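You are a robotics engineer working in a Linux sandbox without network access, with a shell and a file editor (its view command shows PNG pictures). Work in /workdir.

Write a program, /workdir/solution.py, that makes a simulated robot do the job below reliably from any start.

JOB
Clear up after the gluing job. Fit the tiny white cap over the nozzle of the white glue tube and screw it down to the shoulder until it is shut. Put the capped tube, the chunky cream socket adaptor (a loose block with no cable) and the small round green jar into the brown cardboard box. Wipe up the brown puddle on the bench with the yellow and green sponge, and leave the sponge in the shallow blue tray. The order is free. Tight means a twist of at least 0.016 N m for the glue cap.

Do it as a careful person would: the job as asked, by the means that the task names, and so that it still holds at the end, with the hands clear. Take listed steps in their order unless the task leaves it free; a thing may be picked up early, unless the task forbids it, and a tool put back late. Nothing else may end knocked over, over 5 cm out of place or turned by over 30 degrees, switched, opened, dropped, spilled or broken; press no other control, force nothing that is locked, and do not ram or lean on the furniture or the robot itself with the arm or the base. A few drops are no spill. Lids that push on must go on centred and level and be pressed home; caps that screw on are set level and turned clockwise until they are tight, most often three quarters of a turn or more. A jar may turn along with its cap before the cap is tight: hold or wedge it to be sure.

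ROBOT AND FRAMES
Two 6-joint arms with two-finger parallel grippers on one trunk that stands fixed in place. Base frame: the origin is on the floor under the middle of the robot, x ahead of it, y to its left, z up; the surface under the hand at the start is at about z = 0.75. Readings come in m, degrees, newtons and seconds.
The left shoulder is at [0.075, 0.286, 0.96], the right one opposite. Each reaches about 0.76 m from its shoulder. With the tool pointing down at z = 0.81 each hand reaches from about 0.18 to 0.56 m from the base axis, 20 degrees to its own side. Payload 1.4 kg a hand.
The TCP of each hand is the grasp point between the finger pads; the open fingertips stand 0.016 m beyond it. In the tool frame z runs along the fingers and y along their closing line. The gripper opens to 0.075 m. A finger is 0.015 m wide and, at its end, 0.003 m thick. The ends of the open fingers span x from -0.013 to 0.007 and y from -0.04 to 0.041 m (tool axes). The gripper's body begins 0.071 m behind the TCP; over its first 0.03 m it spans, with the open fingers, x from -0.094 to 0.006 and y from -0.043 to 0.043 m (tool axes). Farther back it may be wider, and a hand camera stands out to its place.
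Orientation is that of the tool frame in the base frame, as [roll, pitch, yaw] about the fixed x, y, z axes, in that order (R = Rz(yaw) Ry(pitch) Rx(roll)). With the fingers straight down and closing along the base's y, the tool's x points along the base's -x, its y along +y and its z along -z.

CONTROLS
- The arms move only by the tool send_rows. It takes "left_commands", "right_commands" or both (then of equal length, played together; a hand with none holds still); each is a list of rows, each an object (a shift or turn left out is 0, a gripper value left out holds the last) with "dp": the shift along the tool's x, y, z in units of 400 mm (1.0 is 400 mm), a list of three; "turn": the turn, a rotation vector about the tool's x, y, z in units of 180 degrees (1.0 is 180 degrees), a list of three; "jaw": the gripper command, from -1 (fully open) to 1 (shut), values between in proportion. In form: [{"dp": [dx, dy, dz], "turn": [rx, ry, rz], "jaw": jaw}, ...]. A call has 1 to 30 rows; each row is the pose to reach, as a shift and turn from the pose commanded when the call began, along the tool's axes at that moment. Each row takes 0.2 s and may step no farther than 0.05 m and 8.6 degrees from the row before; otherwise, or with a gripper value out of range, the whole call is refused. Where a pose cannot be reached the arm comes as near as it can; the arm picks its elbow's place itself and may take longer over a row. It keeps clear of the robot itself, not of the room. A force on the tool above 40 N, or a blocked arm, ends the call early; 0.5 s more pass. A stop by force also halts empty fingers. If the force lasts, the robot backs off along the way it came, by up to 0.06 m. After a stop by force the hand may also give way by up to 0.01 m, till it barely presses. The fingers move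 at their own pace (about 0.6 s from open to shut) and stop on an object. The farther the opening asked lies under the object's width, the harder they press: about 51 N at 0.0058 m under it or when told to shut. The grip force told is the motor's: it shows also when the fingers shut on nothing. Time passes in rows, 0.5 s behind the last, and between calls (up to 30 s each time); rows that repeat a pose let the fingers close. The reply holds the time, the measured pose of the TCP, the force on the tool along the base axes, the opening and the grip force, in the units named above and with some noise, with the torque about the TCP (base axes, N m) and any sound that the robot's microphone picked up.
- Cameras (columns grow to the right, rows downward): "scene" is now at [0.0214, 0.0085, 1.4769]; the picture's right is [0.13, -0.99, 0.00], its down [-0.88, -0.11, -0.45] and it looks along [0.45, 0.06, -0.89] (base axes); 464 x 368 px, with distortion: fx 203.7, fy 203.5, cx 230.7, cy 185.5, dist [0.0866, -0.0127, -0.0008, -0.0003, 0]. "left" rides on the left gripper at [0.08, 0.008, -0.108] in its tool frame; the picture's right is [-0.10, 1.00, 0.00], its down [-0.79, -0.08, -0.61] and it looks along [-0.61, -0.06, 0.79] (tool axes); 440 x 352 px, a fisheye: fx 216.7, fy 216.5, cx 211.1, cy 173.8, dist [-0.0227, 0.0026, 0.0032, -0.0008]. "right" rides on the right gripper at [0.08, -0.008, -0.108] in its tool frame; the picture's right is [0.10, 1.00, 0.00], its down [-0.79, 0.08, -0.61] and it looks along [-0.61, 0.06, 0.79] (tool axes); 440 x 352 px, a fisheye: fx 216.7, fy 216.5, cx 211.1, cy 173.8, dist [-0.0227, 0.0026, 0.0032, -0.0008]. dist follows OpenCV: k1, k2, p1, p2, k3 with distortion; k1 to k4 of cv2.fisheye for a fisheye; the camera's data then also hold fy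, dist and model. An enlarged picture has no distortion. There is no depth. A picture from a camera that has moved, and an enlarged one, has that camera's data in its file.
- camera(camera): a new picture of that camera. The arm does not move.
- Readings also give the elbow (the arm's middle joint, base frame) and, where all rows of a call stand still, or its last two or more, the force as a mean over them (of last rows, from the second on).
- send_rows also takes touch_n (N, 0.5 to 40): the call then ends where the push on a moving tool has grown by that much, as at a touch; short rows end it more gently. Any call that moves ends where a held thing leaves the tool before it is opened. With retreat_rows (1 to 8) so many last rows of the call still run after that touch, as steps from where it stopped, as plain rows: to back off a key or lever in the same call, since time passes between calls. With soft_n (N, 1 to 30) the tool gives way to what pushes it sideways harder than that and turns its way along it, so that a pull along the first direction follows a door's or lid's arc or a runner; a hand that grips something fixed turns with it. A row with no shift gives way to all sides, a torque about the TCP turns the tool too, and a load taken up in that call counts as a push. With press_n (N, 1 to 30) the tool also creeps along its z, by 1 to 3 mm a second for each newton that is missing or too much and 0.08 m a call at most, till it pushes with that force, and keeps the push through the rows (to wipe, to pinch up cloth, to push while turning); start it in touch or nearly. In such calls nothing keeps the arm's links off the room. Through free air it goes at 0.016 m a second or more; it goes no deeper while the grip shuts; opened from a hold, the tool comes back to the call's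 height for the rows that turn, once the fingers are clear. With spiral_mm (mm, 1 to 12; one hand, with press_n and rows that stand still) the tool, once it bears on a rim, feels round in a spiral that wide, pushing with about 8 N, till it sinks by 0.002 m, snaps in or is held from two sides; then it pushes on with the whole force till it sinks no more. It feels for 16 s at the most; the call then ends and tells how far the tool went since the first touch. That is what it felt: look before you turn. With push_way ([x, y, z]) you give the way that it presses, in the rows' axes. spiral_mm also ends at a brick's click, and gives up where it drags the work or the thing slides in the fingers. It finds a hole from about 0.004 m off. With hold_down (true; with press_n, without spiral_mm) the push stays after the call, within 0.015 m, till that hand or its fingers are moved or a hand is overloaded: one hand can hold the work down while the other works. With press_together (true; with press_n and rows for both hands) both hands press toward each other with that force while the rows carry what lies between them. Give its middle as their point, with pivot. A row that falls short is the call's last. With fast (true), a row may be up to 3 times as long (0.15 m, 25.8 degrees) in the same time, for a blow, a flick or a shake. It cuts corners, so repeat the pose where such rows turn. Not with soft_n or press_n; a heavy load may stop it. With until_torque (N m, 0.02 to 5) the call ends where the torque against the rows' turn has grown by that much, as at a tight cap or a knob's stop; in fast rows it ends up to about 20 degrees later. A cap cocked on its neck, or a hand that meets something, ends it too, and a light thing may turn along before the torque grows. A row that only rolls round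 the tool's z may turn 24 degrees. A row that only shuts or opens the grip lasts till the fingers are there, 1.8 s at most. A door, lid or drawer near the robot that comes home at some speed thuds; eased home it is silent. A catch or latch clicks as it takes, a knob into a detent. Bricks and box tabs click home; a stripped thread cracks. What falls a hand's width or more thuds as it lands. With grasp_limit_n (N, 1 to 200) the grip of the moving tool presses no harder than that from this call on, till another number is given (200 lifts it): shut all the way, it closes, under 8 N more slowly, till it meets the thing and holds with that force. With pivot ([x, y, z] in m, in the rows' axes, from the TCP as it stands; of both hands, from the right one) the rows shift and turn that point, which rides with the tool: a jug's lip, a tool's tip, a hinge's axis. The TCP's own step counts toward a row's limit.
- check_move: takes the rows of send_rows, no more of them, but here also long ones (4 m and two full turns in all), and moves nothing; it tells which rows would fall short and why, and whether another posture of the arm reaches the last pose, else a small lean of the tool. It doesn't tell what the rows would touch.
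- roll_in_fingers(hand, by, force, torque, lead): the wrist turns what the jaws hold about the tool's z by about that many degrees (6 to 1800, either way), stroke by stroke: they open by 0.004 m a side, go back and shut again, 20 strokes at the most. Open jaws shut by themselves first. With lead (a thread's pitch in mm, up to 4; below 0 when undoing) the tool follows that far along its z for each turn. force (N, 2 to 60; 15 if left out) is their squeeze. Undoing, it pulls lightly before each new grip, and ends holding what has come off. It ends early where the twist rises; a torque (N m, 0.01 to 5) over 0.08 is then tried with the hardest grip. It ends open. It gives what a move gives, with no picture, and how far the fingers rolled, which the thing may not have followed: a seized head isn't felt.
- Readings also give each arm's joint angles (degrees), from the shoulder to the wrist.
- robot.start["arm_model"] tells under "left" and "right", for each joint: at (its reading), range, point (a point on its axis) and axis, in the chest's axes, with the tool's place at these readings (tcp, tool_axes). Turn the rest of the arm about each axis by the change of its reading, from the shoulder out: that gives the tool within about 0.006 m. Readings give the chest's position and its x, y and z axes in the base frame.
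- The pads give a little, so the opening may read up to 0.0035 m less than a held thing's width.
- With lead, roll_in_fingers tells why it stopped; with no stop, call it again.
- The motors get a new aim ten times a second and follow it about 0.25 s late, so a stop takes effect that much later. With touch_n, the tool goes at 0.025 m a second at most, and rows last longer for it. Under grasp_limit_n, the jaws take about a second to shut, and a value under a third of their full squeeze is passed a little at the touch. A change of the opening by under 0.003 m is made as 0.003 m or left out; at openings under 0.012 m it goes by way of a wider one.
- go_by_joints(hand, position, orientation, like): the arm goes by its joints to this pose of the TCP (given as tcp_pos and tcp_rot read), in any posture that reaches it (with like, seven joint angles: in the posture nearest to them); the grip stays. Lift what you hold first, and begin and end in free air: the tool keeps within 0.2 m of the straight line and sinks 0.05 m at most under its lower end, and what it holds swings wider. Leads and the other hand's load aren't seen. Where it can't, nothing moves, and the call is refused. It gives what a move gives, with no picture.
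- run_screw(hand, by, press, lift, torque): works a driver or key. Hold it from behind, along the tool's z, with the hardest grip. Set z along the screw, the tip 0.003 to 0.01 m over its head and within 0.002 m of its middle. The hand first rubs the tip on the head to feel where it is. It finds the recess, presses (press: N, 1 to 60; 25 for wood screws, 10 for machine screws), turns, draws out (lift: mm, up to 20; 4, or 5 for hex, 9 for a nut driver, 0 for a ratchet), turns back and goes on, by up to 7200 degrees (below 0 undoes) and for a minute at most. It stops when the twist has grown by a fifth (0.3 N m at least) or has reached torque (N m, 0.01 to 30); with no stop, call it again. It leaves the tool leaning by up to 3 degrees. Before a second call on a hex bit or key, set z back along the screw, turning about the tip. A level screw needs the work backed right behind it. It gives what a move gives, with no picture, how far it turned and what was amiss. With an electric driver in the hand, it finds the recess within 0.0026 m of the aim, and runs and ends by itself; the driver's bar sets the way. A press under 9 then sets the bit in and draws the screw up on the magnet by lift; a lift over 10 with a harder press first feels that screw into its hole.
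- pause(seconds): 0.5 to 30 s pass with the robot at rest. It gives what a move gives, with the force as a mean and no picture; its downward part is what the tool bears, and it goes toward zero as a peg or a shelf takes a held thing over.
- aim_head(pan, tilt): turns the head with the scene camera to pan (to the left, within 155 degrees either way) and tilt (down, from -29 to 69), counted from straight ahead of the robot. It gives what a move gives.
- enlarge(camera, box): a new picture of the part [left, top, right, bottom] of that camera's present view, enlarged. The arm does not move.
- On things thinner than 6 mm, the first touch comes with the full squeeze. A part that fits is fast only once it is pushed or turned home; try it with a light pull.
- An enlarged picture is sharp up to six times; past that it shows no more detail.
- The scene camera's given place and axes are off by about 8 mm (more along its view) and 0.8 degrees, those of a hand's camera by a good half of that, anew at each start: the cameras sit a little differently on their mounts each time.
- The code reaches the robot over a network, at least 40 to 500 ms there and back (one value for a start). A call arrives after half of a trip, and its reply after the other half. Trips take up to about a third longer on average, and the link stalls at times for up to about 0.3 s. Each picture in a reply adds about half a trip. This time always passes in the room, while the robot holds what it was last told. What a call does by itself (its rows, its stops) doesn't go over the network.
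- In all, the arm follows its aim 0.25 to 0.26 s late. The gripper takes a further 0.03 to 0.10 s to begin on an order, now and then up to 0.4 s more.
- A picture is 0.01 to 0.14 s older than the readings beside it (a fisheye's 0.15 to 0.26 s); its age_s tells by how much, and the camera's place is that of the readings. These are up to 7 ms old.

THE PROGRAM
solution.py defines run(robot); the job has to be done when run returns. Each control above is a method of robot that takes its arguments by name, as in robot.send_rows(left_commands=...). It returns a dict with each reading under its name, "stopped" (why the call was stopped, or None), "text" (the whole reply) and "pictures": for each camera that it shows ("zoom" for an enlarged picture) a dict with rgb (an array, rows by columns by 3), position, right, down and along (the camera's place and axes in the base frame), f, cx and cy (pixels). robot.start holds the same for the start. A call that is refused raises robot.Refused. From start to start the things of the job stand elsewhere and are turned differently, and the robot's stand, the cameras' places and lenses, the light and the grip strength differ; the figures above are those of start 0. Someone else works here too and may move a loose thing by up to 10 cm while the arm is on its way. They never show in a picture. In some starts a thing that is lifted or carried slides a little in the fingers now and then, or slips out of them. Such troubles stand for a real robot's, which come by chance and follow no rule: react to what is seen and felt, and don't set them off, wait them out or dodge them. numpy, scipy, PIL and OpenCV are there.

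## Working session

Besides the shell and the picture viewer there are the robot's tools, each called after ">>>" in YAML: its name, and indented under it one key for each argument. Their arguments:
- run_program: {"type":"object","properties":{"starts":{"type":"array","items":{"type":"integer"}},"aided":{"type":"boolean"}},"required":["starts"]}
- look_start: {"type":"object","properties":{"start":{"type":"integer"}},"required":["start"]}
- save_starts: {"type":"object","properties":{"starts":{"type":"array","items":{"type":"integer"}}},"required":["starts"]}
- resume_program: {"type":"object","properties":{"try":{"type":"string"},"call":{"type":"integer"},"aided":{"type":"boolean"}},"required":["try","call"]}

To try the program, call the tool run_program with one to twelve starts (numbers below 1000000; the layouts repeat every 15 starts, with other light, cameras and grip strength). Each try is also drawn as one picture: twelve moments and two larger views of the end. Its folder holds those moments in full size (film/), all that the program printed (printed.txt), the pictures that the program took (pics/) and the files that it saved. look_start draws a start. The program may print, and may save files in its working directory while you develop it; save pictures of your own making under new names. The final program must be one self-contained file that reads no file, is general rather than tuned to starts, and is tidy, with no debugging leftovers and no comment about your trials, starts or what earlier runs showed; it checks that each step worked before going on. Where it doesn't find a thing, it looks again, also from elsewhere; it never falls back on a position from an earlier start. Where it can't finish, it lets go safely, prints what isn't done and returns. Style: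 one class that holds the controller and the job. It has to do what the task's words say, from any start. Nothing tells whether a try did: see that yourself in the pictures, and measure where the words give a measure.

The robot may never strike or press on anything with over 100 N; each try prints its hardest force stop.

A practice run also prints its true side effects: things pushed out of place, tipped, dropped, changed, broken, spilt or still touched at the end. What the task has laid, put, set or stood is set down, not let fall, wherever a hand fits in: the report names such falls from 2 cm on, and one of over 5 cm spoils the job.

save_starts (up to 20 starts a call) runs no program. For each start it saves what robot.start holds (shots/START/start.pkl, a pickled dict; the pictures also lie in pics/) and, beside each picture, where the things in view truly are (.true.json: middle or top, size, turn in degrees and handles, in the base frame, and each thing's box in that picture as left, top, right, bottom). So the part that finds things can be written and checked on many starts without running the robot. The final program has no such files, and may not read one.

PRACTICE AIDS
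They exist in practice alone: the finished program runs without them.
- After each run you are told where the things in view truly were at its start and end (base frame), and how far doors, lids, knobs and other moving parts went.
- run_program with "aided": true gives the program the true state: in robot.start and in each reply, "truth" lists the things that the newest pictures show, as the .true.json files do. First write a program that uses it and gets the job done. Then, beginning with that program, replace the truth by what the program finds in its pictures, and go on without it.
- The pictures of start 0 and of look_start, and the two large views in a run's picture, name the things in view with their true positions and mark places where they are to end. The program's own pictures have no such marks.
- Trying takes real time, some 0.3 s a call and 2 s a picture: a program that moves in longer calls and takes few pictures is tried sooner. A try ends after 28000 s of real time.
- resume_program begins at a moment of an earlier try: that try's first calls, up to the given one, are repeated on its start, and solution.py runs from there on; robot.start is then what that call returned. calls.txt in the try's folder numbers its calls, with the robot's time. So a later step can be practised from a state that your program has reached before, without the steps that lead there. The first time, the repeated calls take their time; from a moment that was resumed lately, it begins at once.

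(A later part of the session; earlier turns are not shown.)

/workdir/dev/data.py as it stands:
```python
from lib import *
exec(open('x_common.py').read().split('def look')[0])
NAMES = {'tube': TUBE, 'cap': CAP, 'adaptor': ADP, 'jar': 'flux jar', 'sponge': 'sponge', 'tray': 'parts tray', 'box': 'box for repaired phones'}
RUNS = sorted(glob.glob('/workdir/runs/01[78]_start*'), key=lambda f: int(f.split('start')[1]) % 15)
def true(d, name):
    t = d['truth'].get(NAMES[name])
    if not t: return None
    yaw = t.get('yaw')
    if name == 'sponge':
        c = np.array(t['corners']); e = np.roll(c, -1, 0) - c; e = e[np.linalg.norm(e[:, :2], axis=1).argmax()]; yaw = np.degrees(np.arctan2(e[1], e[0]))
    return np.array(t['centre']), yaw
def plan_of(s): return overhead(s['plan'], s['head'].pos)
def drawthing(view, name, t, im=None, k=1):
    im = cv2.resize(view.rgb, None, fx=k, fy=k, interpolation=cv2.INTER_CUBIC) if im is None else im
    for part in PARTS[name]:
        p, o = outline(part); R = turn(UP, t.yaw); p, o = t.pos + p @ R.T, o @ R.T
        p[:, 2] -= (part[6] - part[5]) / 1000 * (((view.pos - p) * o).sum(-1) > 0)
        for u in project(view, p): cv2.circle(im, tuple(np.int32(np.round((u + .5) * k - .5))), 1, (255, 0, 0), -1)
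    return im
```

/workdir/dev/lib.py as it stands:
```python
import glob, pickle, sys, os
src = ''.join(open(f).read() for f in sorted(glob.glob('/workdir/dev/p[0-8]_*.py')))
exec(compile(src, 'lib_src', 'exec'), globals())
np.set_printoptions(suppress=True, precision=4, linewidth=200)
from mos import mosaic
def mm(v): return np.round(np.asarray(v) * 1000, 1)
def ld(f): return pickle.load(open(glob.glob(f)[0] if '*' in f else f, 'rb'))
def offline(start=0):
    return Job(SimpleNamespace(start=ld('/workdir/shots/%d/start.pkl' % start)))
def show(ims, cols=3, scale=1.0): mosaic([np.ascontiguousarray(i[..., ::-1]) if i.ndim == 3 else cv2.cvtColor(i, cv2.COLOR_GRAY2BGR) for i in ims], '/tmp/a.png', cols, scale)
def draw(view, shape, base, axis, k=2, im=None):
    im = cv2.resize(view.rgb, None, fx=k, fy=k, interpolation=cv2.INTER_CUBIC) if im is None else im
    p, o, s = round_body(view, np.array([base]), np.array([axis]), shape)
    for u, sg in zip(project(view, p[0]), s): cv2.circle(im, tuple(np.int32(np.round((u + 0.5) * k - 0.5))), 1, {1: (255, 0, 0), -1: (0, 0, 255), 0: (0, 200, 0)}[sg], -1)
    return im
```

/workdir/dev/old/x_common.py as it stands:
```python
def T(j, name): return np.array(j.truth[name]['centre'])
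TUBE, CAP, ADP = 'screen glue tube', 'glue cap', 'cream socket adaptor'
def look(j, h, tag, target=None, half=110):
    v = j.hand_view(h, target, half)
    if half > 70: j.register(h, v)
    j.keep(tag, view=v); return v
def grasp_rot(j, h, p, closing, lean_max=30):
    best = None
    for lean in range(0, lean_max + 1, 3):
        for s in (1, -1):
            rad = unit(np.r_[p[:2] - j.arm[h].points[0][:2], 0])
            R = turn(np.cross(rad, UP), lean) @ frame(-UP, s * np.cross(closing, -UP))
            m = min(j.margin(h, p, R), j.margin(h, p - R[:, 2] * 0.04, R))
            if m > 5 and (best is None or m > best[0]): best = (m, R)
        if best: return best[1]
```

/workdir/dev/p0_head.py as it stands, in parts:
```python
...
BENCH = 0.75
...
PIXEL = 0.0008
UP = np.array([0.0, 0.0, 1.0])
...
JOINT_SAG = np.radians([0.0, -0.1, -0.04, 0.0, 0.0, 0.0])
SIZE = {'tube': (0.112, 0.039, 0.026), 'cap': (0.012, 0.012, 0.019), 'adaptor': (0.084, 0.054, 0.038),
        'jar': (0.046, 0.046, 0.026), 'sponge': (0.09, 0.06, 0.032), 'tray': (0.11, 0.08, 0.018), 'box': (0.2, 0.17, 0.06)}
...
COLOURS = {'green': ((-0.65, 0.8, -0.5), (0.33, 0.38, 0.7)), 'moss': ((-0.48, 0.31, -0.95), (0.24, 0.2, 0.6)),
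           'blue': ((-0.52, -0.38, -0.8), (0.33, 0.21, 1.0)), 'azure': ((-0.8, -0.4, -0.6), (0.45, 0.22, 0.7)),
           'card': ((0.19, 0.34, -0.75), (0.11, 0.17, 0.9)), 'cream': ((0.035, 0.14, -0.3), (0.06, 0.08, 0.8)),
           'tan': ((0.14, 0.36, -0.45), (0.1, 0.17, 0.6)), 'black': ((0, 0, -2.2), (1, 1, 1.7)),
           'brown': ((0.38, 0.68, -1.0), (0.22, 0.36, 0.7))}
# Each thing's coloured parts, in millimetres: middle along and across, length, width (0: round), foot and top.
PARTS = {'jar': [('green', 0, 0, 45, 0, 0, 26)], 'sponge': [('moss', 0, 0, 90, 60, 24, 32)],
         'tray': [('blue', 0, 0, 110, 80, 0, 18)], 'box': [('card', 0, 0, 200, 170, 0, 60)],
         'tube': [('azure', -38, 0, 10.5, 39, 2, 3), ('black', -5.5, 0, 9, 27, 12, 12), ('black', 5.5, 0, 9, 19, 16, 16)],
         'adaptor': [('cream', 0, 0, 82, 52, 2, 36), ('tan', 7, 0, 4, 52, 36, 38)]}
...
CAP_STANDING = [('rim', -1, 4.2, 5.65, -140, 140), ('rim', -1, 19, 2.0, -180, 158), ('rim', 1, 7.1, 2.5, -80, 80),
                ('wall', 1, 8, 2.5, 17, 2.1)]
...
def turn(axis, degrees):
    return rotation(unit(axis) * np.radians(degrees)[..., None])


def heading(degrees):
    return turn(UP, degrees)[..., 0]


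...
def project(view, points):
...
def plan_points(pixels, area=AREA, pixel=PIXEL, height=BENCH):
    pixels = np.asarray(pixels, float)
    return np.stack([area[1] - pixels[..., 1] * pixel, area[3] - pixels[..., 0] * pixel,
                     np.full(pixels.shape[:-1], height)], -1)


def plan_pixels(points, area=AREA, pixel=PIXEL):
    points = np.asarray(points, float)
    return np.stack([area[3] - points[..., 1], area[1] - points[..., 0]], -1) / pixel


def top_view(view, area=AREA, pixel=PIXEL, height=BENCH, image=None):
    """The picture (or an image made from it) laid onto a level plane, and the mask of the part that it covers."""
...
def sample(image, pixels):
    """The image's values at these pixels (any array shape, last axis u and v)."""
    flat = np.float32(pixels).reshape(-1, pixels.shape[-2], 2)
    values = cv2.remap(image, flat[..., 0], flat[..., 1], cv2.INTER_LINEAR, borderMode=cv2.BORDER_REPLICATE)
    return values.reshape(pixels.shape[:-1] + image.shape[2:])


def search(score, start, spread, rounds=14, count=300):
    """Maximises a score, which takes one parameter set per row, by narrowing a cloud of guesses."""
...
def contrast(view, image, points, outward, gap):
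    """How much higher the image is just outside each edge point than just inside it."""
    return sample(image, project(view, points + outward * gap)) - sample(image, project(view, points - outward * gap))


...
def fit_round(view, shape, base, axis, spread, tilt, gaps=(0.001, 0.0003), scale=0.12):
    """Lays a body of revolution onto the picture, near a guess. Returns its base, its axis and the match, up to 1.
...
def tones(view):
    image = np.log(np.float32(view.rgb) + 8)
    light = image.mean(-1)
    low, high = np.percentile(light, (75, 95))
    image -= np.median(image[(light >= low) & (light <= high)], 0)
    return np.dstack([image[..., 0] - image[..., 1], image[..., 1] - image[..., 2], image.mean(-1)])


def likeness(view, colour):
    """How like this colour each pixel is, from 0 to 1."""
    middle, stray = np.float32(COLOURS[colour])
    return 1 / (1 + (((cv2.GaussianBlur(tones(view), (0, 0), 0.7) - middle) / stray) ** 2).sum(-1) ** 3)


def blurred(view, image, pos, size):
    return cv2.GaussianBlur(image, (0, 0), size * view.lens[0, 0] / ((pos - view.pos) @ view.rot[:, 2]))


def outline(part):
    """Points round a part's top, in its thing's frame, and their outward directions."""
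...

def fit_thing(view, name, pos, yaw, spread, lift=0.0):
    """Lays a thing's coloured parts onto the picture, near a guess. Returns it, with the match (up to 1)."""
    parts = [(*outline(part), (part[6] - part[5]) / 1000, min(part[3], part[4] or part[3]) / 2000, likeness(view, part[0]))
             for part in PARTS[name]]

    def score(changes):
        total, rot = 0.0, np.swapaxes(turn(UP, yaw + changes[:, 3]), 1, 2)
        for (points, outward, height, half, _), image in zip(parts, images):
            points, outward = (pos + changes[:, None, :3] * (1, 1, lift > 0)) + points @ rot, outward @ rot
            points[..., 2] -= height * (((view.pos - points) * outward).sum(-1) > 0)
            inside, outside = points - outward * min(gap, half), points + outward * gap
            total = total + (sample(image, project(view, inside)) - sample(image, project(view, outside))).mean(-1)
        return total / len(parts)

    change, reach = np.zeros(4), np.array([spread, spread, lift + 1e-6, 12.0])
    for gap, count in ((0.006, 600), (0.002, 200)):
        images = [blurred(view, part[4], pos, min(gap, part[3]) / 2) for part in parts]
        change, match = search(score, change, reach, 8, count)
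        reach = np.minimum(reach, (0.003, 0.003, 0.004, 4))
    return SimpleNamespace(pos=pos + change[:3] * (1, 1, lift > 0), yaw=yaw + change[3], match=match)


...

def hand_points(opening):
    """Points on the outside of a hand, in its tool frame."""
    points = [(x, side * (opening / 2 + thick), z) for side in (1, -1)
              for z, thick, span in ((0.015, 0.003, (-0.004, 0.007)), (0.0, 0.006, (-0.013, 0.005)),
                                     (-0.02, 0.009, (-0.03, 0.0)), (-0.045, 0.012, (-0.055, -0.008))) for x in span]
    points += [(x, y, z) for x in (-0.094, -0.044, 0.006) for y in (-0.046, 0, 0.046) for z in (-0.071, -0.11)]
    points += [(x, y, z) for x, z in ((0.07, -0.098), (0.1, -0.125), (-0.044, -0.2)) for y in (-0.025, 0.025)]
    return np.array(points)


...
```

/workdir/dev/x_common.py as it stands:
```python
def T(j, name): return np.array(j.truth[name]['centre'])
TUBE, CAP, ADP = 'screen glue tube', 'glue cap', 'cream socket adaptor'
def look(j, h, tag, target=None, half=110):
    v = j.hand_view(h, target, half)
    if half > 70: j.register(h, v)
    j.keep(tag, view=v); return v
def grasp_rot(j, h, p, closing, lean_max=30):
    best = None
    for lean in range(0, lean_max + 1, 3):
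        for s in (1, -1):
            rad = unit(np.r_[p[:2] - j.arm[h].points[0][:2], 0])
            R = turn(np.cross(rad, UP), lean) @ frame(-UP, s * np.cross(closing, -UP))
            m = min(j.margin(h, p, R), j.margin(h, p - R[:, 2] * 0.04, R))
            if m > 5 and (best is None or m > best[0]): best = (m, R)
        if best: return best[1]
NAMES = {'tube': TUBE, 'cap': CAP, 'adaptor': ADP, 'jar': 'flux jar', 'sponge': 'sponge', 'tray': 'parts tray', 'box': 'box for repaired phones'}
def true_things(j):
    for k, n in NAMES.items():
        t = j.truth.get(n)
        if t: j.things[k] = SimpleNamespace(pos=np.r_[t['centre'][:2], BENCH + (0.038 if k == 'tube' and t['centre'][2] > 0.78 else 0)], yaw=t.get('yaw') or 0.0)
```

```bash
cd /workdir/dev; python3 - <<'E'
s = open('p0_head.py').read()
s = s.replace("('green', 0, 0, 45, 0, 0, 26)", "('green', 0, 0, 45, 0, 15, 25)").replace("('moss', 0, 0, 90, 60, 24, 32)", "('moss', 0, 0, 92, 62, 29, 31)").replace("('blue', 0, 0, 110, 80, 0, 18)", "('blue', 0, 0, 109, 79, 0, 18)")
a = s.index('def fit_thing'); b = s.index('def hand_points')
s = s[:a] + '''def fit_thing(view, name, pos, yaw, spread=0.008):
    """Lays a thing's coloured parts onto the picture, near a guess. Returns it, with the match (up to 1)."""
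    parts = [(*outline(part), (part[6] - part[5]) / 1000, min(part[3], part[4] or part[3]) / 2000) for part in PARTS[name]]

    def score(changes):
        total, rot = 0.0, np.swapaxes(turn(UP, yaw + changes[:, 2]), 1, 2)
        for (points, outward, height, half), image in zip(parts, images):
            points = pos + changes[:, None, :3] * (1, 1, 0) + (1 + changes[:, None, 3:]) * points @ rot
            outward = outward @ rot
            points[..., 2] -= height * (((view.pos - points) * outward).sum(-1) > 0)
            inside, outside = points - outward * min(gap, half), points + outward * gap
            total = total + (sample(image, project(view, inside)) - sample(image, project(view, outside))).mean(-1)
        return total / len(parts) - 20 * changes[:, 3] ** 2

    change, reach = np.zeros(4), np.array([spread, spread, 12, 0.01])
    for gap, count in ((0.006, 600), (0.002, 200)):
        images = [blurred(view, likeness(view, part[0]), pos, min(gap, sizes[3]) / 2) for part, sizes in zip(PARTS[name], parts)]
        change, match = search(score, change, reach, 8, count)
        reach = np.minimum(reach, (0.003, 0.003, 4, 1))
    return SimpleNamespace(pos=pos + change[:3] * (1, 1, 0), yaw=yaw + change[2], match=match)


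def scan(view, name, height=BENCH, count=3):
    """Rough places and turns at which the picture looks like a thing, anywhere on the bench."""
    pixel, yaws, total = 0.003, np.arange(0, 360 if len(PARTS[name]) > 1 else 180, 10), 0.0
    half = int(np.hypot(*SIZE[name][:2]) / 2 / pixel) + 6
    grid = np.stack(np.meshgrid(*[np.arange(half, -half - 1, -1) * pixel] * 2, [0], indexing='ij'), -1)[:, :, 0]
    for colour, *sizes in PARTS[name]:
        x, y, length, width, *levels = np.array(sizes) / 1000
        image, scores = cv2.GaussianBlur(likeness(view, colour), (0, 0), 1.5), []
        layer = np.minimum(*[top_view(view, pixel=pixel, height=height + level, image=image)[0] for level in levels])
        for yaw in yaws:
            beyond = (np.abs((grid @ turn(UP, yaw))[..., :2] - (x, y)) - (length / 2, (width or length) / 2)).max(-1)
            inside = np.clip(0.5 - beyond / pixel, 0, 1)
            around = (beyond < 0.012) * (1 - inside)
            scores.append(cv2.filter2D(layer, -1, np.float32(inside / inside.sum() - around / around.sum())))
        total = total + np.array(scores)
    best, found = total.max(0), []
    for _ in range(count):
        row, col = np.unravel_index(best.argmax(), best.shape)
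        found.append((plan_points((col, row), pixel=pixel, height=height), float(yaws[total[:, row, col].argmax()])))
        cv2.circle(best, (int(col), int(row)), 10, -1.0, -1)
    return found


''' + s[b:]
s = s.replace('''    middle, stray = np.float32(COLOURS[colour])
    return 1 / (1 + (((cv2.GaussianBlur(tones(view), (0, 0), 0.7) - middle) / stray) ** 2).sum(-1) ** 3)''', '''    known = vars(view).setdefault('likeness', {})
    if colour not in known:
        middle, stray = np.float32(COLOURS[colour])
        known[colour] = 1 / (1 + (((cv2.GaussianBlur(tones(view), (0, 0), 0.7) - middle) / stray) ** 2).sum(-1) ** 3)
    return known[colour]''')
open('p0_head.py', 'w').write(s)
E
cat > t1.py <<'E'
from data import *
import time
for r in RUNS:
    s = ld(r + '/k*_survey.pkl'); v = plan_of(s); out = []; t0 = time.time()
    for name in PARTS:
        if name == 'adaptor': continue
        c, yaw = true(s, name); z = BENCH + (0.038 if name == 'tube' else 0)
        fits = sorted([fit_thing(v, name, p, y) for p, y in scan(v, name, z)], key=lambda t: -t.match)
        t = fits[0]; other = max([f.match for f in fits if np.linalg.norm(f.pos - t.pos) > 0.02] + [0])
        h = ld(r + '/k*_%s.pkl' % name)['view']
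        u = max([fit_thing(h, name, p, y) for p, y in scan(h, name, z)], key=lambda t: t.match)
        out.append('%s %3.0f %3.0f %2.0f q%.2f/%.2f h %4.1f %4.1f %2.0f %.2f' % (name[:3], *mm(t.pos - c)[:2], 0 if name == 'jar' else (t.yaw - yaw + 90) % 180 - 90, t.match, other, *mm(u.pos - t.pos)[:2], 0 if name == 'jar' else (u.yaw - t.yaw + 90) % 180 - 90, u.match))
    print(r[-2:], '|'.join(out), '%.0fs' % (time.time() - t0))
E
python3 t1.py
```

```text
15 jar  -8  -2  0 q0.85/0.18 h  0.9  0.5  0 0.88|spo  -4  -4  0 q0.90/0.00 h -0.2 -0.6  0 0.93|tra  -2  -4  1 q0.78/0.40 h -0.6  0.6 -1 0.85|box -11  -4  1 q0.70/0.50 h  3.6 19.0  0 0.71|tub  -8   5  1 q0.63/0.23 h  1.6 -1.3  0 0.26 3s
t1 jar  16   0  0 q0.85/0.18 h  0.5  0.0  0 0.64|spo  12   0 -0 q0.92/0.00 h -0.1  0.1 -0 0.93|tra 250 137 -59 q0.28/0.24 h -237.0 -137.2 58 0.81|box  17   3 -0 q0.80/0.66 h -1.1 -4.5 -0 0.66|tub  14   6  0 q0.51/0.15 h 176.4 36.6 -56 0.18 3s
17 jar   3  10  0 q0.86/0.18 h  0.4  0.8  0 0.82|spo   5  -1  1 q0.90/0.00 h -0.3 -0.4 -0 0.90|tra   9  -0  0 q0.76/0.28 h -1.0  0.6  1 0.84|box  -2  15  1 q0.76/0.00 h -1.0  0.2 -0 0.70|tub   3  14  1 q0.47/0.18 h -78.0 71.6 -85 0.14 3s
18 jar   0  -4  0 q0.85/0.18 h  0.5  0.6  0 0.82|spo   2   1  0 q0.92/0.00 h  0.1 -0.5 -0 0.94|tra   3  -0 -0 q0.77/0.31 h -1.2  0.8  0 0.85|box   3  -9 -0 q0.75/0.00 h -3.9  0.5 -0 0.69|tub  -0   6  1 q0.58/0.13 h 172.3 35.3  4 0.18 3s
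19 jar  21  25  0 q0.86/0.18 h  0.6 -0.1  0 0.59|spo  17  25  0 q0.92/0.00 h -0.0 -0.0  0 0.85|tra 265 141 74 q0.29/0.23 h -248.2 -115.0 -74 0.83|box  21  28  0 q0.82/0.46 h  3.4 -2.7 -1 0.74|tub  18  32  0 q0.50/0.24 h -44.4 308.4  1 0.07 3s
20 jar   6  21  0 q0.85/0.18 h -0.2  0.8  0 0.88|spo   4  20  0 q0.92/0.00 h -0.6  0.2 -0 0.93|tra 182 167 -64 q0.28/0.24 h -179.1 -144.7 63 0.82|box   7  26  0 q0.84/0.50 h -3.4  6.3 -0 0.70|tub   4  28  0 q0.63/0.16 h  0.7  0.2  0 0.58 3s
21 jar  -0   1  0 q0.86/0.18 h -0.0  0.6  0 0.87|spo  -6   8 -0 q0.92/0.00 h -0.3 -0.1 -0 0.92|tra  -4   4 -1 q0.72/0.41 h -0.4  0.8 -0 0.86|box   5   1 -1 q0.74/0.00 h -3.8 13.6 -0 0.65|tub  -3   9  0 q0.62/0.23 h 65.6 68.2 81 0.24 3s
22 jar  -1 -12  0 q0.85/0.18 h  0.7  0.6  0 0.86|spo  -2  -5 -0 q0.92/0.00 h -0.4 -0.4 -0 0.95|tra  -2  -8 -1 q0.80/0.40 h -0.4  0.8 -0 0.87|box   2 -14 -0 q0.73/0.53 h -1.2  7.8  0 0.78|tub  -3  -3  1 q0.51/0.15 h  1.2 -0.3 -0 0.50 3s
23 jar -10   7  0 q0.85/0.18 h  0.2  0.1  0 0.66|spo -13   9  0 q0.92/0.00 h -0.2 -0.1 -0 0.95|tra -14   9 -1 q0.80/0.30 h -0.0  1.2  1 0.88|box  -2   8 -0 q0.63/0.51 h -12.6 -1.0 -1 0.73|tub -12  15  0 q0.47/0.22 h  0.7  0.2 -0 0.52 3s
t9 jar -20  -2  0 q0.84/0.18 h -0.2 -0.6  0 0.77|spo -19   3  1 q0.90/0.00 h  0.1 -0.2 -0 0.95|tra -21   1 -0 q0.76/0.23 h -1.4  1.1  0 0.83|box -15  -4 -0 q0.77/0.60 h -0.7 -1.7 -0 0.66|tub -21   7  1 q0.55/0.12 h -0.0  0.6 -0 0.60 3s
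25 jar   4   3  0 q0.85/0.18 h  0.5  0.6  0 0.85|spo  10   6  0 q0.92/0.00 h -0.4 -0.6 -0 0.93|tra  10   5  0 q0.78/0.26 h -1.0  0.7  1 0.84|box   2   0  1 q0.79/0.00 h 11.6 26.8 -1 0.50|tub   4  11  2 q0.49/0.22 h 60.7 63.2 84 0.28 3s
26 jar  -7   4  0 q0.85/0.18 h  0.2  0.3  0 0.81|spo  -4   6  0 q0.92/0.00 h -0.6 -0.2 -0 0.93|tra  -4   7  1 q0.75/0.38 h  0.2  0.3 -0 0.86|box  -6   3  0 q0.76/0.00 h -0.8 -0.4 -0 0.73|tub  -8  13  1 q0.62/0.16 h -149.6 -64.5 64 0.13 3s
12 jar   2 -12  0 q0.87/0.18 h  0.4  0.5  0 0.80|spo  -5 -12 -1 q0.90/0.00 h -0.2 -0.3 -0 0.90|tra  -2 -15 -1 q0.79/0.40 h -0.2  0.6  0 0.86|box   4  -9 -1 q0.78/0.00 h -0.2 -0.0 -0 0.71|tub  -1  -3 -0 q0.62/0.11 h 239.4 121.0 12 0.14 3s
28 jar -20   1  0 q0.87/0.18 h  0.4  0.1  0 0.84|spo -22   6 -1 q0.93/0.00 h -0.5 -0.6 -0 0.95|tra -23   7 -0 q0.80/0.42 h -0.1  0.2 -0 0.82|box -12  -1 -1 q0.60/0.00 h -3.8 -0.0  0 0.72|tub -22  10  0 q0.55/0.14 h -147.1 -33.5 65 0.14 3s
29 jar   2  16  0 q0.84/0.18 h -0.4  0.8  0 0.87|spo   1  22 -0 q0.91/0.00 h -0.1 -0.0  0 0.94|tra 188 298 -69 q0.33/0.32 h -187.5 -272.6 68 0.79|box   5  14  0 q0.76/0.00 h -0.5 -1.0  1 0.77|tub  -0  25  0 q0.49/0.12 h  0.8 -0.3  0 0.28 3s
```

```bash
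cd /workdir/dev; sed -i "s/'blue': ((-0.52, -0.38, -0.8), (0.33, 0.21, 1.0))/'blue': ((-0.46, -0.36, -0.7), (0.33, 0.22, 1.1))/" p0_head.py; cat > t2.py <<'E'
from data import *
ims=[]
for r in (RUNS[0], RUNS[1], RUNS[4], RUNS[5], RUNS[11]):
    s = ld(r + '/k*_survey.pkl'); v = plan_of(s); h = ld(r + '/k*_tube.pkl')['view']
    t = fit_thing(v, 'tube', *scan(v, 'tube', 0.788)[0], 0.008)
    u = np.int32(project(h, t.pos)); sl = np.s_[max(u[1]-90,0):u[1]+90, u[0]-60:u[0]+60]
    ims += [cv2.resize(drawthing(h, 'tube', t)[sl], None, fx=2, fy=2), cv2.resize(np.uint8(255*likeness(h, 'azure'))[sl], None, fx=2, fy=2), cv2.resize(np.uint8(255*likeness(h, 'black'))[sl], None, fx=2, fy=2)]
show(ims, 6, 1)
E
python3 t2.py
```

```text
Traceback (most recent call last):
  File "/workdir/dev/t2.py", line 7, in <module>
    ims += [cv2.resize(drawthing(h, 'tube', t)[sl], None, fx=2, fy=2), cv2.resize(np.uint8(255*likeness(h, 'azure'))[sl], None, fx=2, fy=2), cv2.resize(np.uint8(255*likeness(h, 'black'))[sl], None, fx=2, fy=2)]
            ~~~~~~~~~~^^^^^^^^^^^^^^^^^^^^^^^^^^^^^^^^^^^^^^^^^^^^^^^
cv2.error: OpenCV(4.12.0) /io/opencv/modules/imgproc/src/resize.cpp:4208: error: (-215:Assertion failed) !ssize.empty() in function 'resize'
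```

View /tmp/a.png

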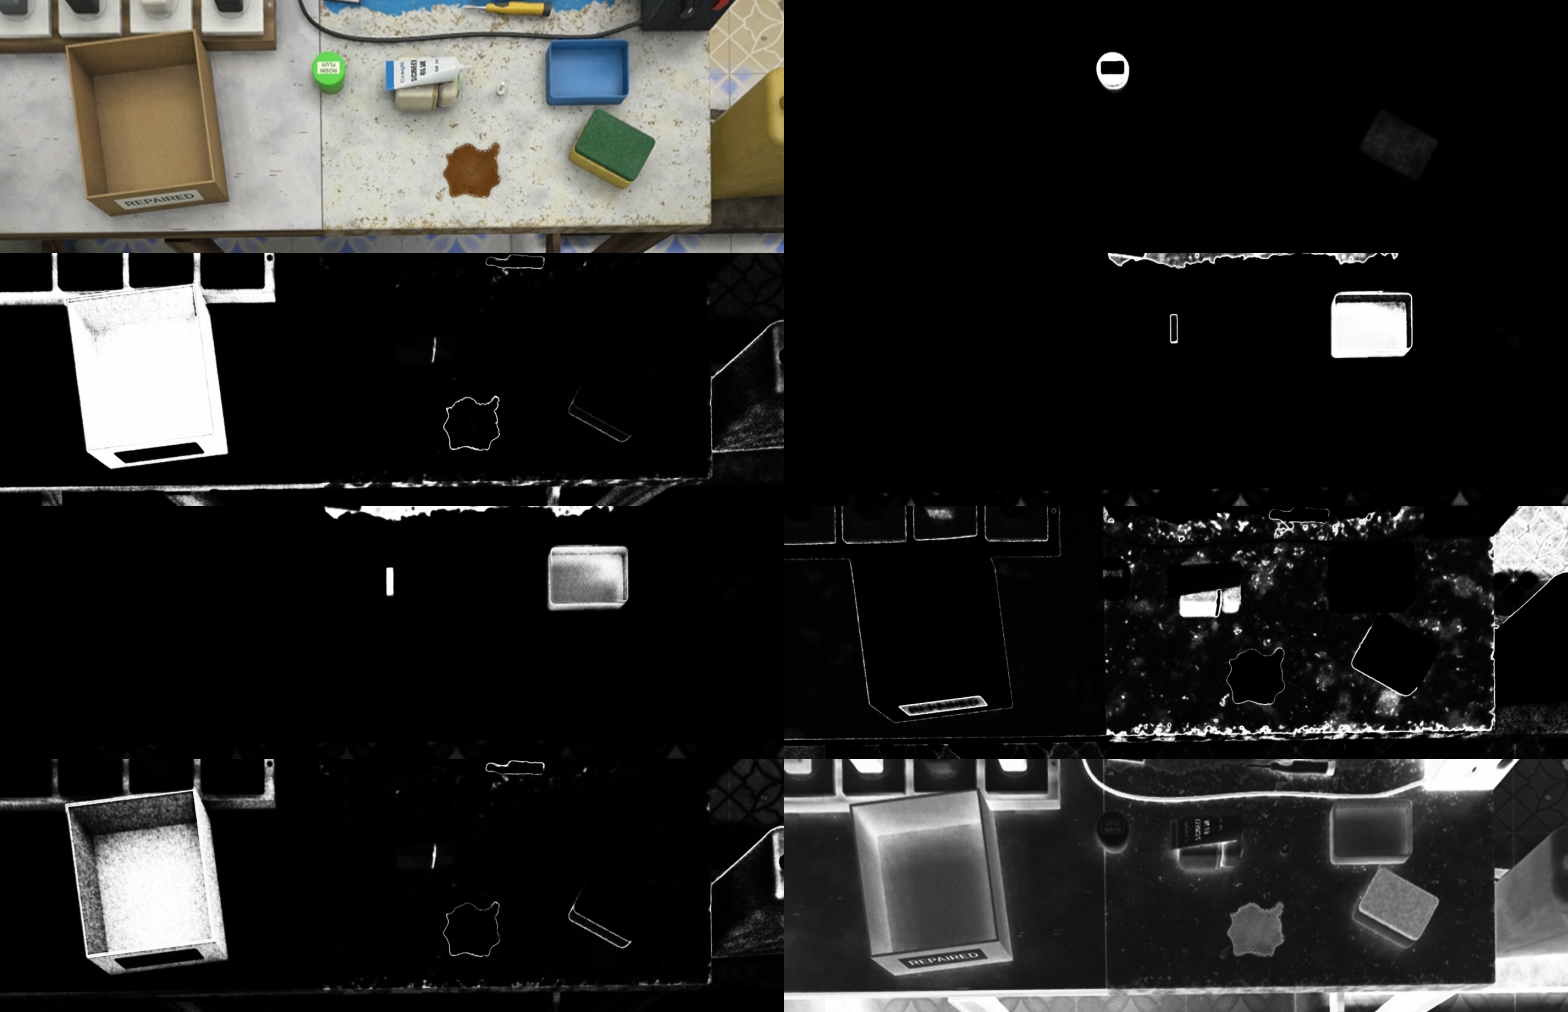

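```bash
cd /workdir/dev; sed -i "s/t = fit_thing(v, 'tube', \*scan(v, 'tube', 0.788)\[0\], 0.008)/t = max([fit_thing(v, 'tube', p, y) for p, y in scan(v, 'tube', 0.788)], key=lambda t: t.match); print(t, scan(v, 'tube', 0.788))/" t2.py; python3 t2.py
```

```text
namespace(pos=array([ 0.4919, -0.0526,  0.788 ]), yaw=np.float64(270.4442821115083), match=0.6349930650817446) [(array([ 0.492, -0.052,  0.788]), 270.0), (array([ 0.66 , -0.328,  0.788]), 270.0), (array([ 0.582, -0.163,  0.788]), 180.0)]
namespace(pos=array([ 0.5136, -0.1015,  0.788 ]), yaw=np.float64(269.3958331322664), match=0.5058650031281324) [(array([ 0.66 , -0.379,  0.788]), 270.0), (array([ 0.513, -0.103,  0.788]), 270.0), (array([ 0.663, -0.526,  0.788]), 180.0)]
namespace(pos=array([ 0.518 , -0.0771,  0.788 ]), yaw=np.float64(269.3172452239528), match=0.4984443702763255) [(array([ 0.66 , -0.352,  0.788]), 270.0), (array([ 0.519, -0.076,  0.788]), 270.0), (array([ 0.663, -0.526,  0.788]), 180.0)]
namespace(pos=array([ 0.5041, -0.0312,  0.788 ]), yaw=np.float64(269.34740224227505), match=0.6319246471769311) [(array([ 0.504, -0.031,  0.788]), 270.0), (array([ 0.66 , -0.307,  0.788]), 270.0), (array([0.597, 0.509, 0.788]), 180.0)]
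namespace(pos=array([ 0.4422, -0.0459,  0.788 ]), yaw=np.float64(270.1897087918567), match=0.6218109865060465) [(array([ 0.441, -0.046,  0.788]), 270.0), (array([0.663, 0.509, 0.788]), 180.0), (array([ 0.66 , -0.319,  0.788]), 270.0)]
```

View /tmp/a.png

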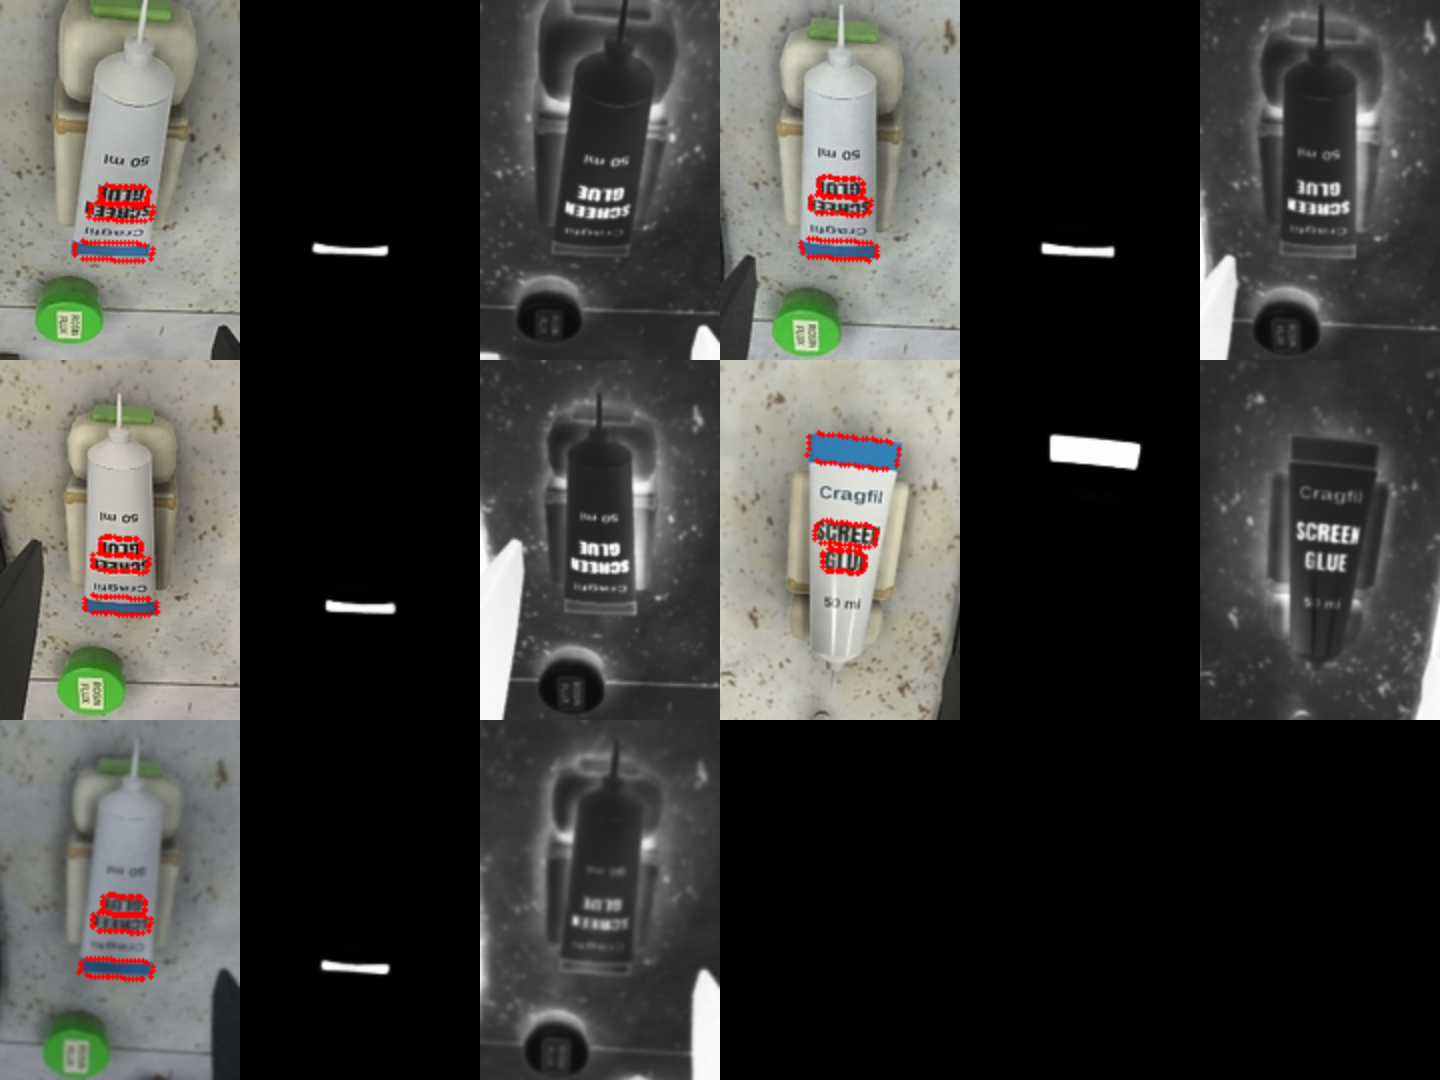

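```bash
cd /workdir/dev; cat > t2.py <<'E'
from data import *
PARTS['tube'] = [('azure', -38, 0, 10.5, 39, 2, 3), ('black', 0, 0, 21, 24, 16, 16)]
def dims(views, name, k, t0):
    part = PARTS[name][k]; ims = [blurred(v, likeness(v, part[0]), t0.pos, 0.001) for v in views]
    def sc(q):
        out = []
        for c in q:
            p, o = outline((part[0], c[0], c[1], c[2], c[3], 0, c[4])); R = turn(UP, t0.yaw); p, o = t0.pos + p @ R.T, o @ R.T
            out.append(-np.mean([contrast(v, im, p[None], o[None], 0.002).mean() for v, im in zip(views, ims)]))
        return np.array(out)
    return search(sc, np.r_[part[1:5], part[6]], [3, 2, 3, 3, 3], 12, 200)
for r in RUNS[:10]:
    s = ld(r + '/k*_survey.pkl'); v = plan_of(s); h = ld(r + '/k*_tube.pkl')['view']
    t = max([fit_thing(v, 'tube', p, y) for p, y in scan(v, 'tube', 0.788)], key=lambda t: t.match)
    print(r[-2:], 'cam side %.2f' % ((h.pos - t.pos) @ heading(t.yaw)), *[(lambda q: (q[0].round(1), round(q[1], 2)))(dims([v, h], 'tube', k, t)) for k in (0, 1)])
E
python3 t2.py
```

```text
15 cam side 0.13 (array([-37.1,   0.8,   8.1,  38. ,   2.1]), 0.7) (array([ 0.3,  1.6, 17.7, 19.6, 14. ]), 0.37)
t1 cam side 0.11 (array([-37.4,   0.1,   8. ,  37.7,   3.6]), 0.74) (array([ 0.2,  0.5, 17.6, 19.5, 15.5]), 0.29)
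17 cam side 0.13 (array([-38.1,  -0.3,   8.1,  38.5,   3.6]), 0.64) (array([ 0.7,  0.2, 17.3, 19.1, 16.1]), 0.25)
18 cam side 0.11 (array([-36.7,   1.4,   8. ,  37. ,   1.2]), 0.69) (array([ 0.4,  1.8, 17.5, 19.4, 13.6]), 0.31)
19 cam side 0.11 (array([-37.6,  -0.4,   8. ,  37.9,   4.3]), 0.77) (array([ 0.1, -0. , 17.5, 19.3, 16.3]), 0.32)
20 cam side -0.03 (array([-37.7,   0.5,   9.9,  38.5,   2.3]), 0.94) (array([ 0.1, -0.3, 20.1, 19.4, 15.6]), 0.37)
21 cam side 0.11 (array([-37. ,   0.4,   8.2,  37.5,   2.4]), 0.69) (array([ 0.3,  0.5, 17.7, 19.5, 14.7]), 0.31)
22 cam side -0.06 (array([-36.7,   1.5,   9.8,  37.3,   0.9]), 0.93) (array([-0.2,  0.5, 19.4, 18.7, 16.3]), 0.27)
23 cam side -0.06 (array([-37.4,   1. ,  10. ,  37.6,   1.8]), 0.93) (array([-0.1,  0.9, 19.9, 18.8, 15.6]), 0.25)
t9 cam side -0.03 (array([-36.9,   0.4,   9.5,  37. ,   2.8]), 0.93) (array([-0.5,  1. , 19.4, 17.6, 16.6]), 0.38)
```

```bash
cd /workdir/dev; python3 - <<'E'
s = open('p0_head.py').read()
s = s.replace("[('azure', -38, 0, 10.5, 39, 2, 3), ('black', -5.5, 0, 9, 27, 12, 12), ('black', 5.5, 0, 9, 19, 16, 16)]", "[('azure', -51, 0, 9, 38, 2.5, 2.5), ('black', -13.5, 0, 19, 21, 15.5, 15.5)]")
s = s.replace("'tube': (0.112,", "'tube': (0.114,")
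s = s.replace("total, rot = 0.0, np.swapaxes", "total, rot = 1.0, np.swapaxes")
s = s.replace('''            total = total + (sample(image, project(view, inside)) - sample(image, project(view, outside))).mean(-1)
        return total / len(parts) - 20''', '''            step = sample(image, project(view, inside)) - sample(image, project(view, outside))
            total = total * (np.maximum(step.mean(-1), 0) + 0.02)
        return total ** (1 / len(parts)) - 20''')
s = s.replace("else 180, 10), 0.0", "else 180, 10), 1.0").replace("total = total + np.array(scores)", "total = total * (np.maximum(scores, 0) + 0.02)")
s = s.replace('''def hand_points(opening):''', '''def corners(name, thing):
    signs = np.array([(x, y, z) for x in (-0.5, 0.5) for y in (-0.5, 0.5) for z in (0, 1)])
    return thing.pos + (signs * SIZE[name]) @ turn(UP, thing.yaw).T


def bare_bench(plan):
    """The mask of the largest pale and colourless patch of the top view."""
    pale = np.uint8((np.abs(tones(plan) - (0, 0, -0.1)) < (0.1, 0.17, 0.45)).all(-1))
    _, labels, stats, _ = cv2.connectedComponentsWithStats(cv2.medianBlur(pale, 11), connectivity=4)
    bare = labels == 1 + stats[1:, cv2.CC_STAT_AREA].argmax()
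    _, labels, stats, _ = cv2.connectedComponentsWithStats(np.uint8(~bare))
    return np.uint8(bare | (stats[labels, cv2.CC_STAT_AREA] * PIXEL ** 2 < 0.0005))


def specks(plan, mask, count):
    """Places of small colourless marks on the bench; its brown stains cancel out."""
    shade = cv2.GaussianBlur(tones(plan) @ np.float32((1.2, 1.2, 1)), (0, 0), 0.8)
    level = np.uint8(np.clip(170 + 100 * shade, 0, 255))
    relief = np.float32(level) - cv2.medianBlur(level, 31)
    strength = cv2.GaussianBlur(np.maximum(relief, 0), (0, 0), 5) * cv2.GaussianBlur(np.maximum(-relief, 0), (0, 0), 5) * mask
    found = []
    for _ in range(count):
        row, col = np.unravel_index(strength.argmax(), strength.shape)
        found.append((plan_points((col, row)), strength[row, col]))
        cv2.circle(strength, (int(col), int(row)), 20, 0.0, -1)
    return found


def hand_points(opening):''')
open('p0_head.py', 'w').write(s)
E
cat > t1.py <<'E'
from data import *
import time
ims = []
for r in RUNS:
    s = ld(r + '/k*_survey.pkl'); v = plan_of(s); out = []; t0 = time.time(); things = {}
    for name in PARTS:
        if name == 'adaptor': continue
        c, yaw = true(s, name); z = BENCH + (0.038 if name == 'tube' else 0)
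        fits = sorted([fit_thing(v, name, p, y) for p, y in scan(v, name, z)], key=lambda t: -t.match)
        t = things[name] = fits[0]; other = max([f.match for f in fits if np.linalg.norm(f.pos - t.pos) > 0.02] + [0])
        if name not in ('tube', 'tray'): continue
        h = ld(r + '/k*_%s.pkl' % name)['view']
        u = max([fit_thing(h, name, p, y) for p, y in scan(h, name, z)], key=lambda t: t.match)
        out.append('%s %3.0f %3.0f %2.0f q%.2f/%.2f h %4.1f %4.1f %2.0f %.2f' % (name[:3], *mm(t.pos - c)[:2], 0 if name == 'jar' else (t.yaw - yaw + 90) % 180 - 90, t.match, other, *mm(u.pos - t.pos)[:2], 0 if name == 'jar' else (u.yaw - t.yaw + 90) % 180 - 90, u.match))
        if name == 'tube': out.append('low %.2f' % max([fit_thing(h, name, p, y).match for p, y in scan(h, name, BENCH)]))
    things['adaptor'] = SimpleNamespace(pos=things['tube'].pos * [1, 1, 0] + [0, 0, BENCH], yaw=things['tube'].yaw)
    bare = bare_bench(v)
    for n, t in things.items(): cv2.fillConvexPoly(bare, cv2.convexHull(np.int32(project(v, corners(n, t)))), 0)
    room = cv2.distanceTransform(bare, cv2.DIST_L2, 3) * PIXEL
    cap = things['adaptor'].pos + [0, -0.099, 0]
    sp = specks(v, room > 0.008, 4)
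    out.append(' '.join('%s%.0f/%.2f' % ('*' if np.linalg.norm(p - cap) < 0.015 else '', e, fit_round(v, CAP_STANDING, p, UP, (0.004, 0.004, 0), 0, (0.0015, 0.0008))[2]) for p, e in sp))
    im = v.rgb.copy(); im[bare == 0] //= 3
    for p, e in sp: cv2.circle(im, tuple(np.int32(plan_pixels(p))), 14, (255, 0, 0), 2)
    ims.append(im)
    print(r[-2:], '|'.join(out), '%.0fs' % (time.time() - t0))
show(ims, 3, 0.37)
E
python3 t1.py
```

```text
15 tra  -3  -4  1 q0.81/0.38 h -0.6  0.7 -1 0.82|tub  -7  -8  2 q0.66/0.25 h -0.4 -0.6 -2 0.36|low 0.25|129/0.43 107/0.35 73/0.23 57/0.41 3s
t1 tra  12  -1 -0 q0.82/0.29 h  0.7  0.6 -0 0.83|tub  14  -7  1 q0.54/0.19 h -0.4  0.6 -1 0.37|low 0.23|48/0.31 46/0.30 35/0.30 31/0.27 3s
17 tra   9  -0  0 q0.77/0.30 h -0.9  0.7  1 0.80|tub   4   1  2 q0.49/0.21 h 56.4 85.2 84 0.31|low 0.26|79/0.24 61/0.36 46/0.37 42/0.28 3s
18 tra   2  -0 -0 q0.81/0.31 h -1.1  0.5  0 0.85|tub  -0  -7  1 q0.61/0.25 h 51.6 84.1 81 0.37|low 0.23|132/0.38 116/0.36 56/0.29 54/0.27 3s
19 tra  18  26 -0 q0.75/0.30 h -0.8  0.7 -0 0.81|tub  18  19  0 q0.52/0.19 h -0.3  1.4 -0 0.45|low 0.26|46/0.28 41/0.31 31/0.26 *27/0.82 3s
20 tra   3  22  0 q0.76/0.31 h  0.5  0.5 -1 0.81|tub   4  14  0 q0.64/0.25 h -0.9  0.4 -1 0.54|low 0.29|61/0.35 46/0.41 45/0.34 42/0.31 3s
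21 tra  -4   4 -1 q0.77/0.38 h -0.3  0.8 -0 0.87|tub  -3  -4  0 q0.64/0.26 h 52.3 84.0 81 0.34|low 0.24|77/0.35 57/0.33 *51/0.94 47/0.31 3s
22 tra  -2  -8 -1 q0.81/0.39 h -0.3  0.7 -0 0.85|tub  -3 -16  1 q0.55/0.25 h -2.2 -0.1 -3 0.45|low 0.30|79/0.36 58/0.32 52/0.46 51/0.34 3s
23 tra -14   9 -1 q0.82/0.32 h  0.0  1.0  0 0.85|tub -12   2  0 q0.49/0.26 h -1.3  0.4 -1 0.48|low 0.29|81/0.45 76/0.35 53/0.31 48/0.32 3s
t9 tra -21   2 -0 q0.81/0.26 h -1.4  1.3  0 0.80|tub -21  -6  1 q0.57/0.19 h -1.2  0.4 -1 0.59|low 0.36|65/0.27 51/0.32 50/0.39 48/0.30 3s
25 tra  10   5  0 q0.81/0.30 h -1.0  0.7  1 0.82|tub   5  -2  2 q0.52/0.25 h 47.0 82.2 82 0.33|low 0.21|68/0.33 62/0.44 51/0.28 44/0.38 3s
26 tra  -4   7  1 q0.78/0.00 h  0.1  0.6 -0 0.86|tub  -7  -0  1 q0.63/0.21 h 55.6 60.0 71 0.33|low 0.23|166/0.39 142/0.19 126/0.35 75/0.24 3s
12 tra  -2 -14 -1 q0.82/0.35 h -0.3  0.6  0 0.83|tub  -1 -17 -0 q0.63/0.26 h 238.2 148.9  4 0.24|low 0.25|182/0.24 160/0.30 107/0.34 84/0.28 3s
28 tra -23   7 -0 q0.83/0.34 h -0.1  0.1  0 0.78|tub -21  -3  1 q0.56/0.23 h 228.5 143.9  1 0.25|low 0.29|100/0.34 95/0.18 82/0.35 53/0.63 3s
29 tra   0  25  0 q0.79/0.34 h  0.3  1.2 -1 0.78|tub   0  12  1 q0.52/0.26 h -0.7  0.1 -1 0.38|low 0.24|112/0.18 66/0.34 55/0.33 48/0.28 3s
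```

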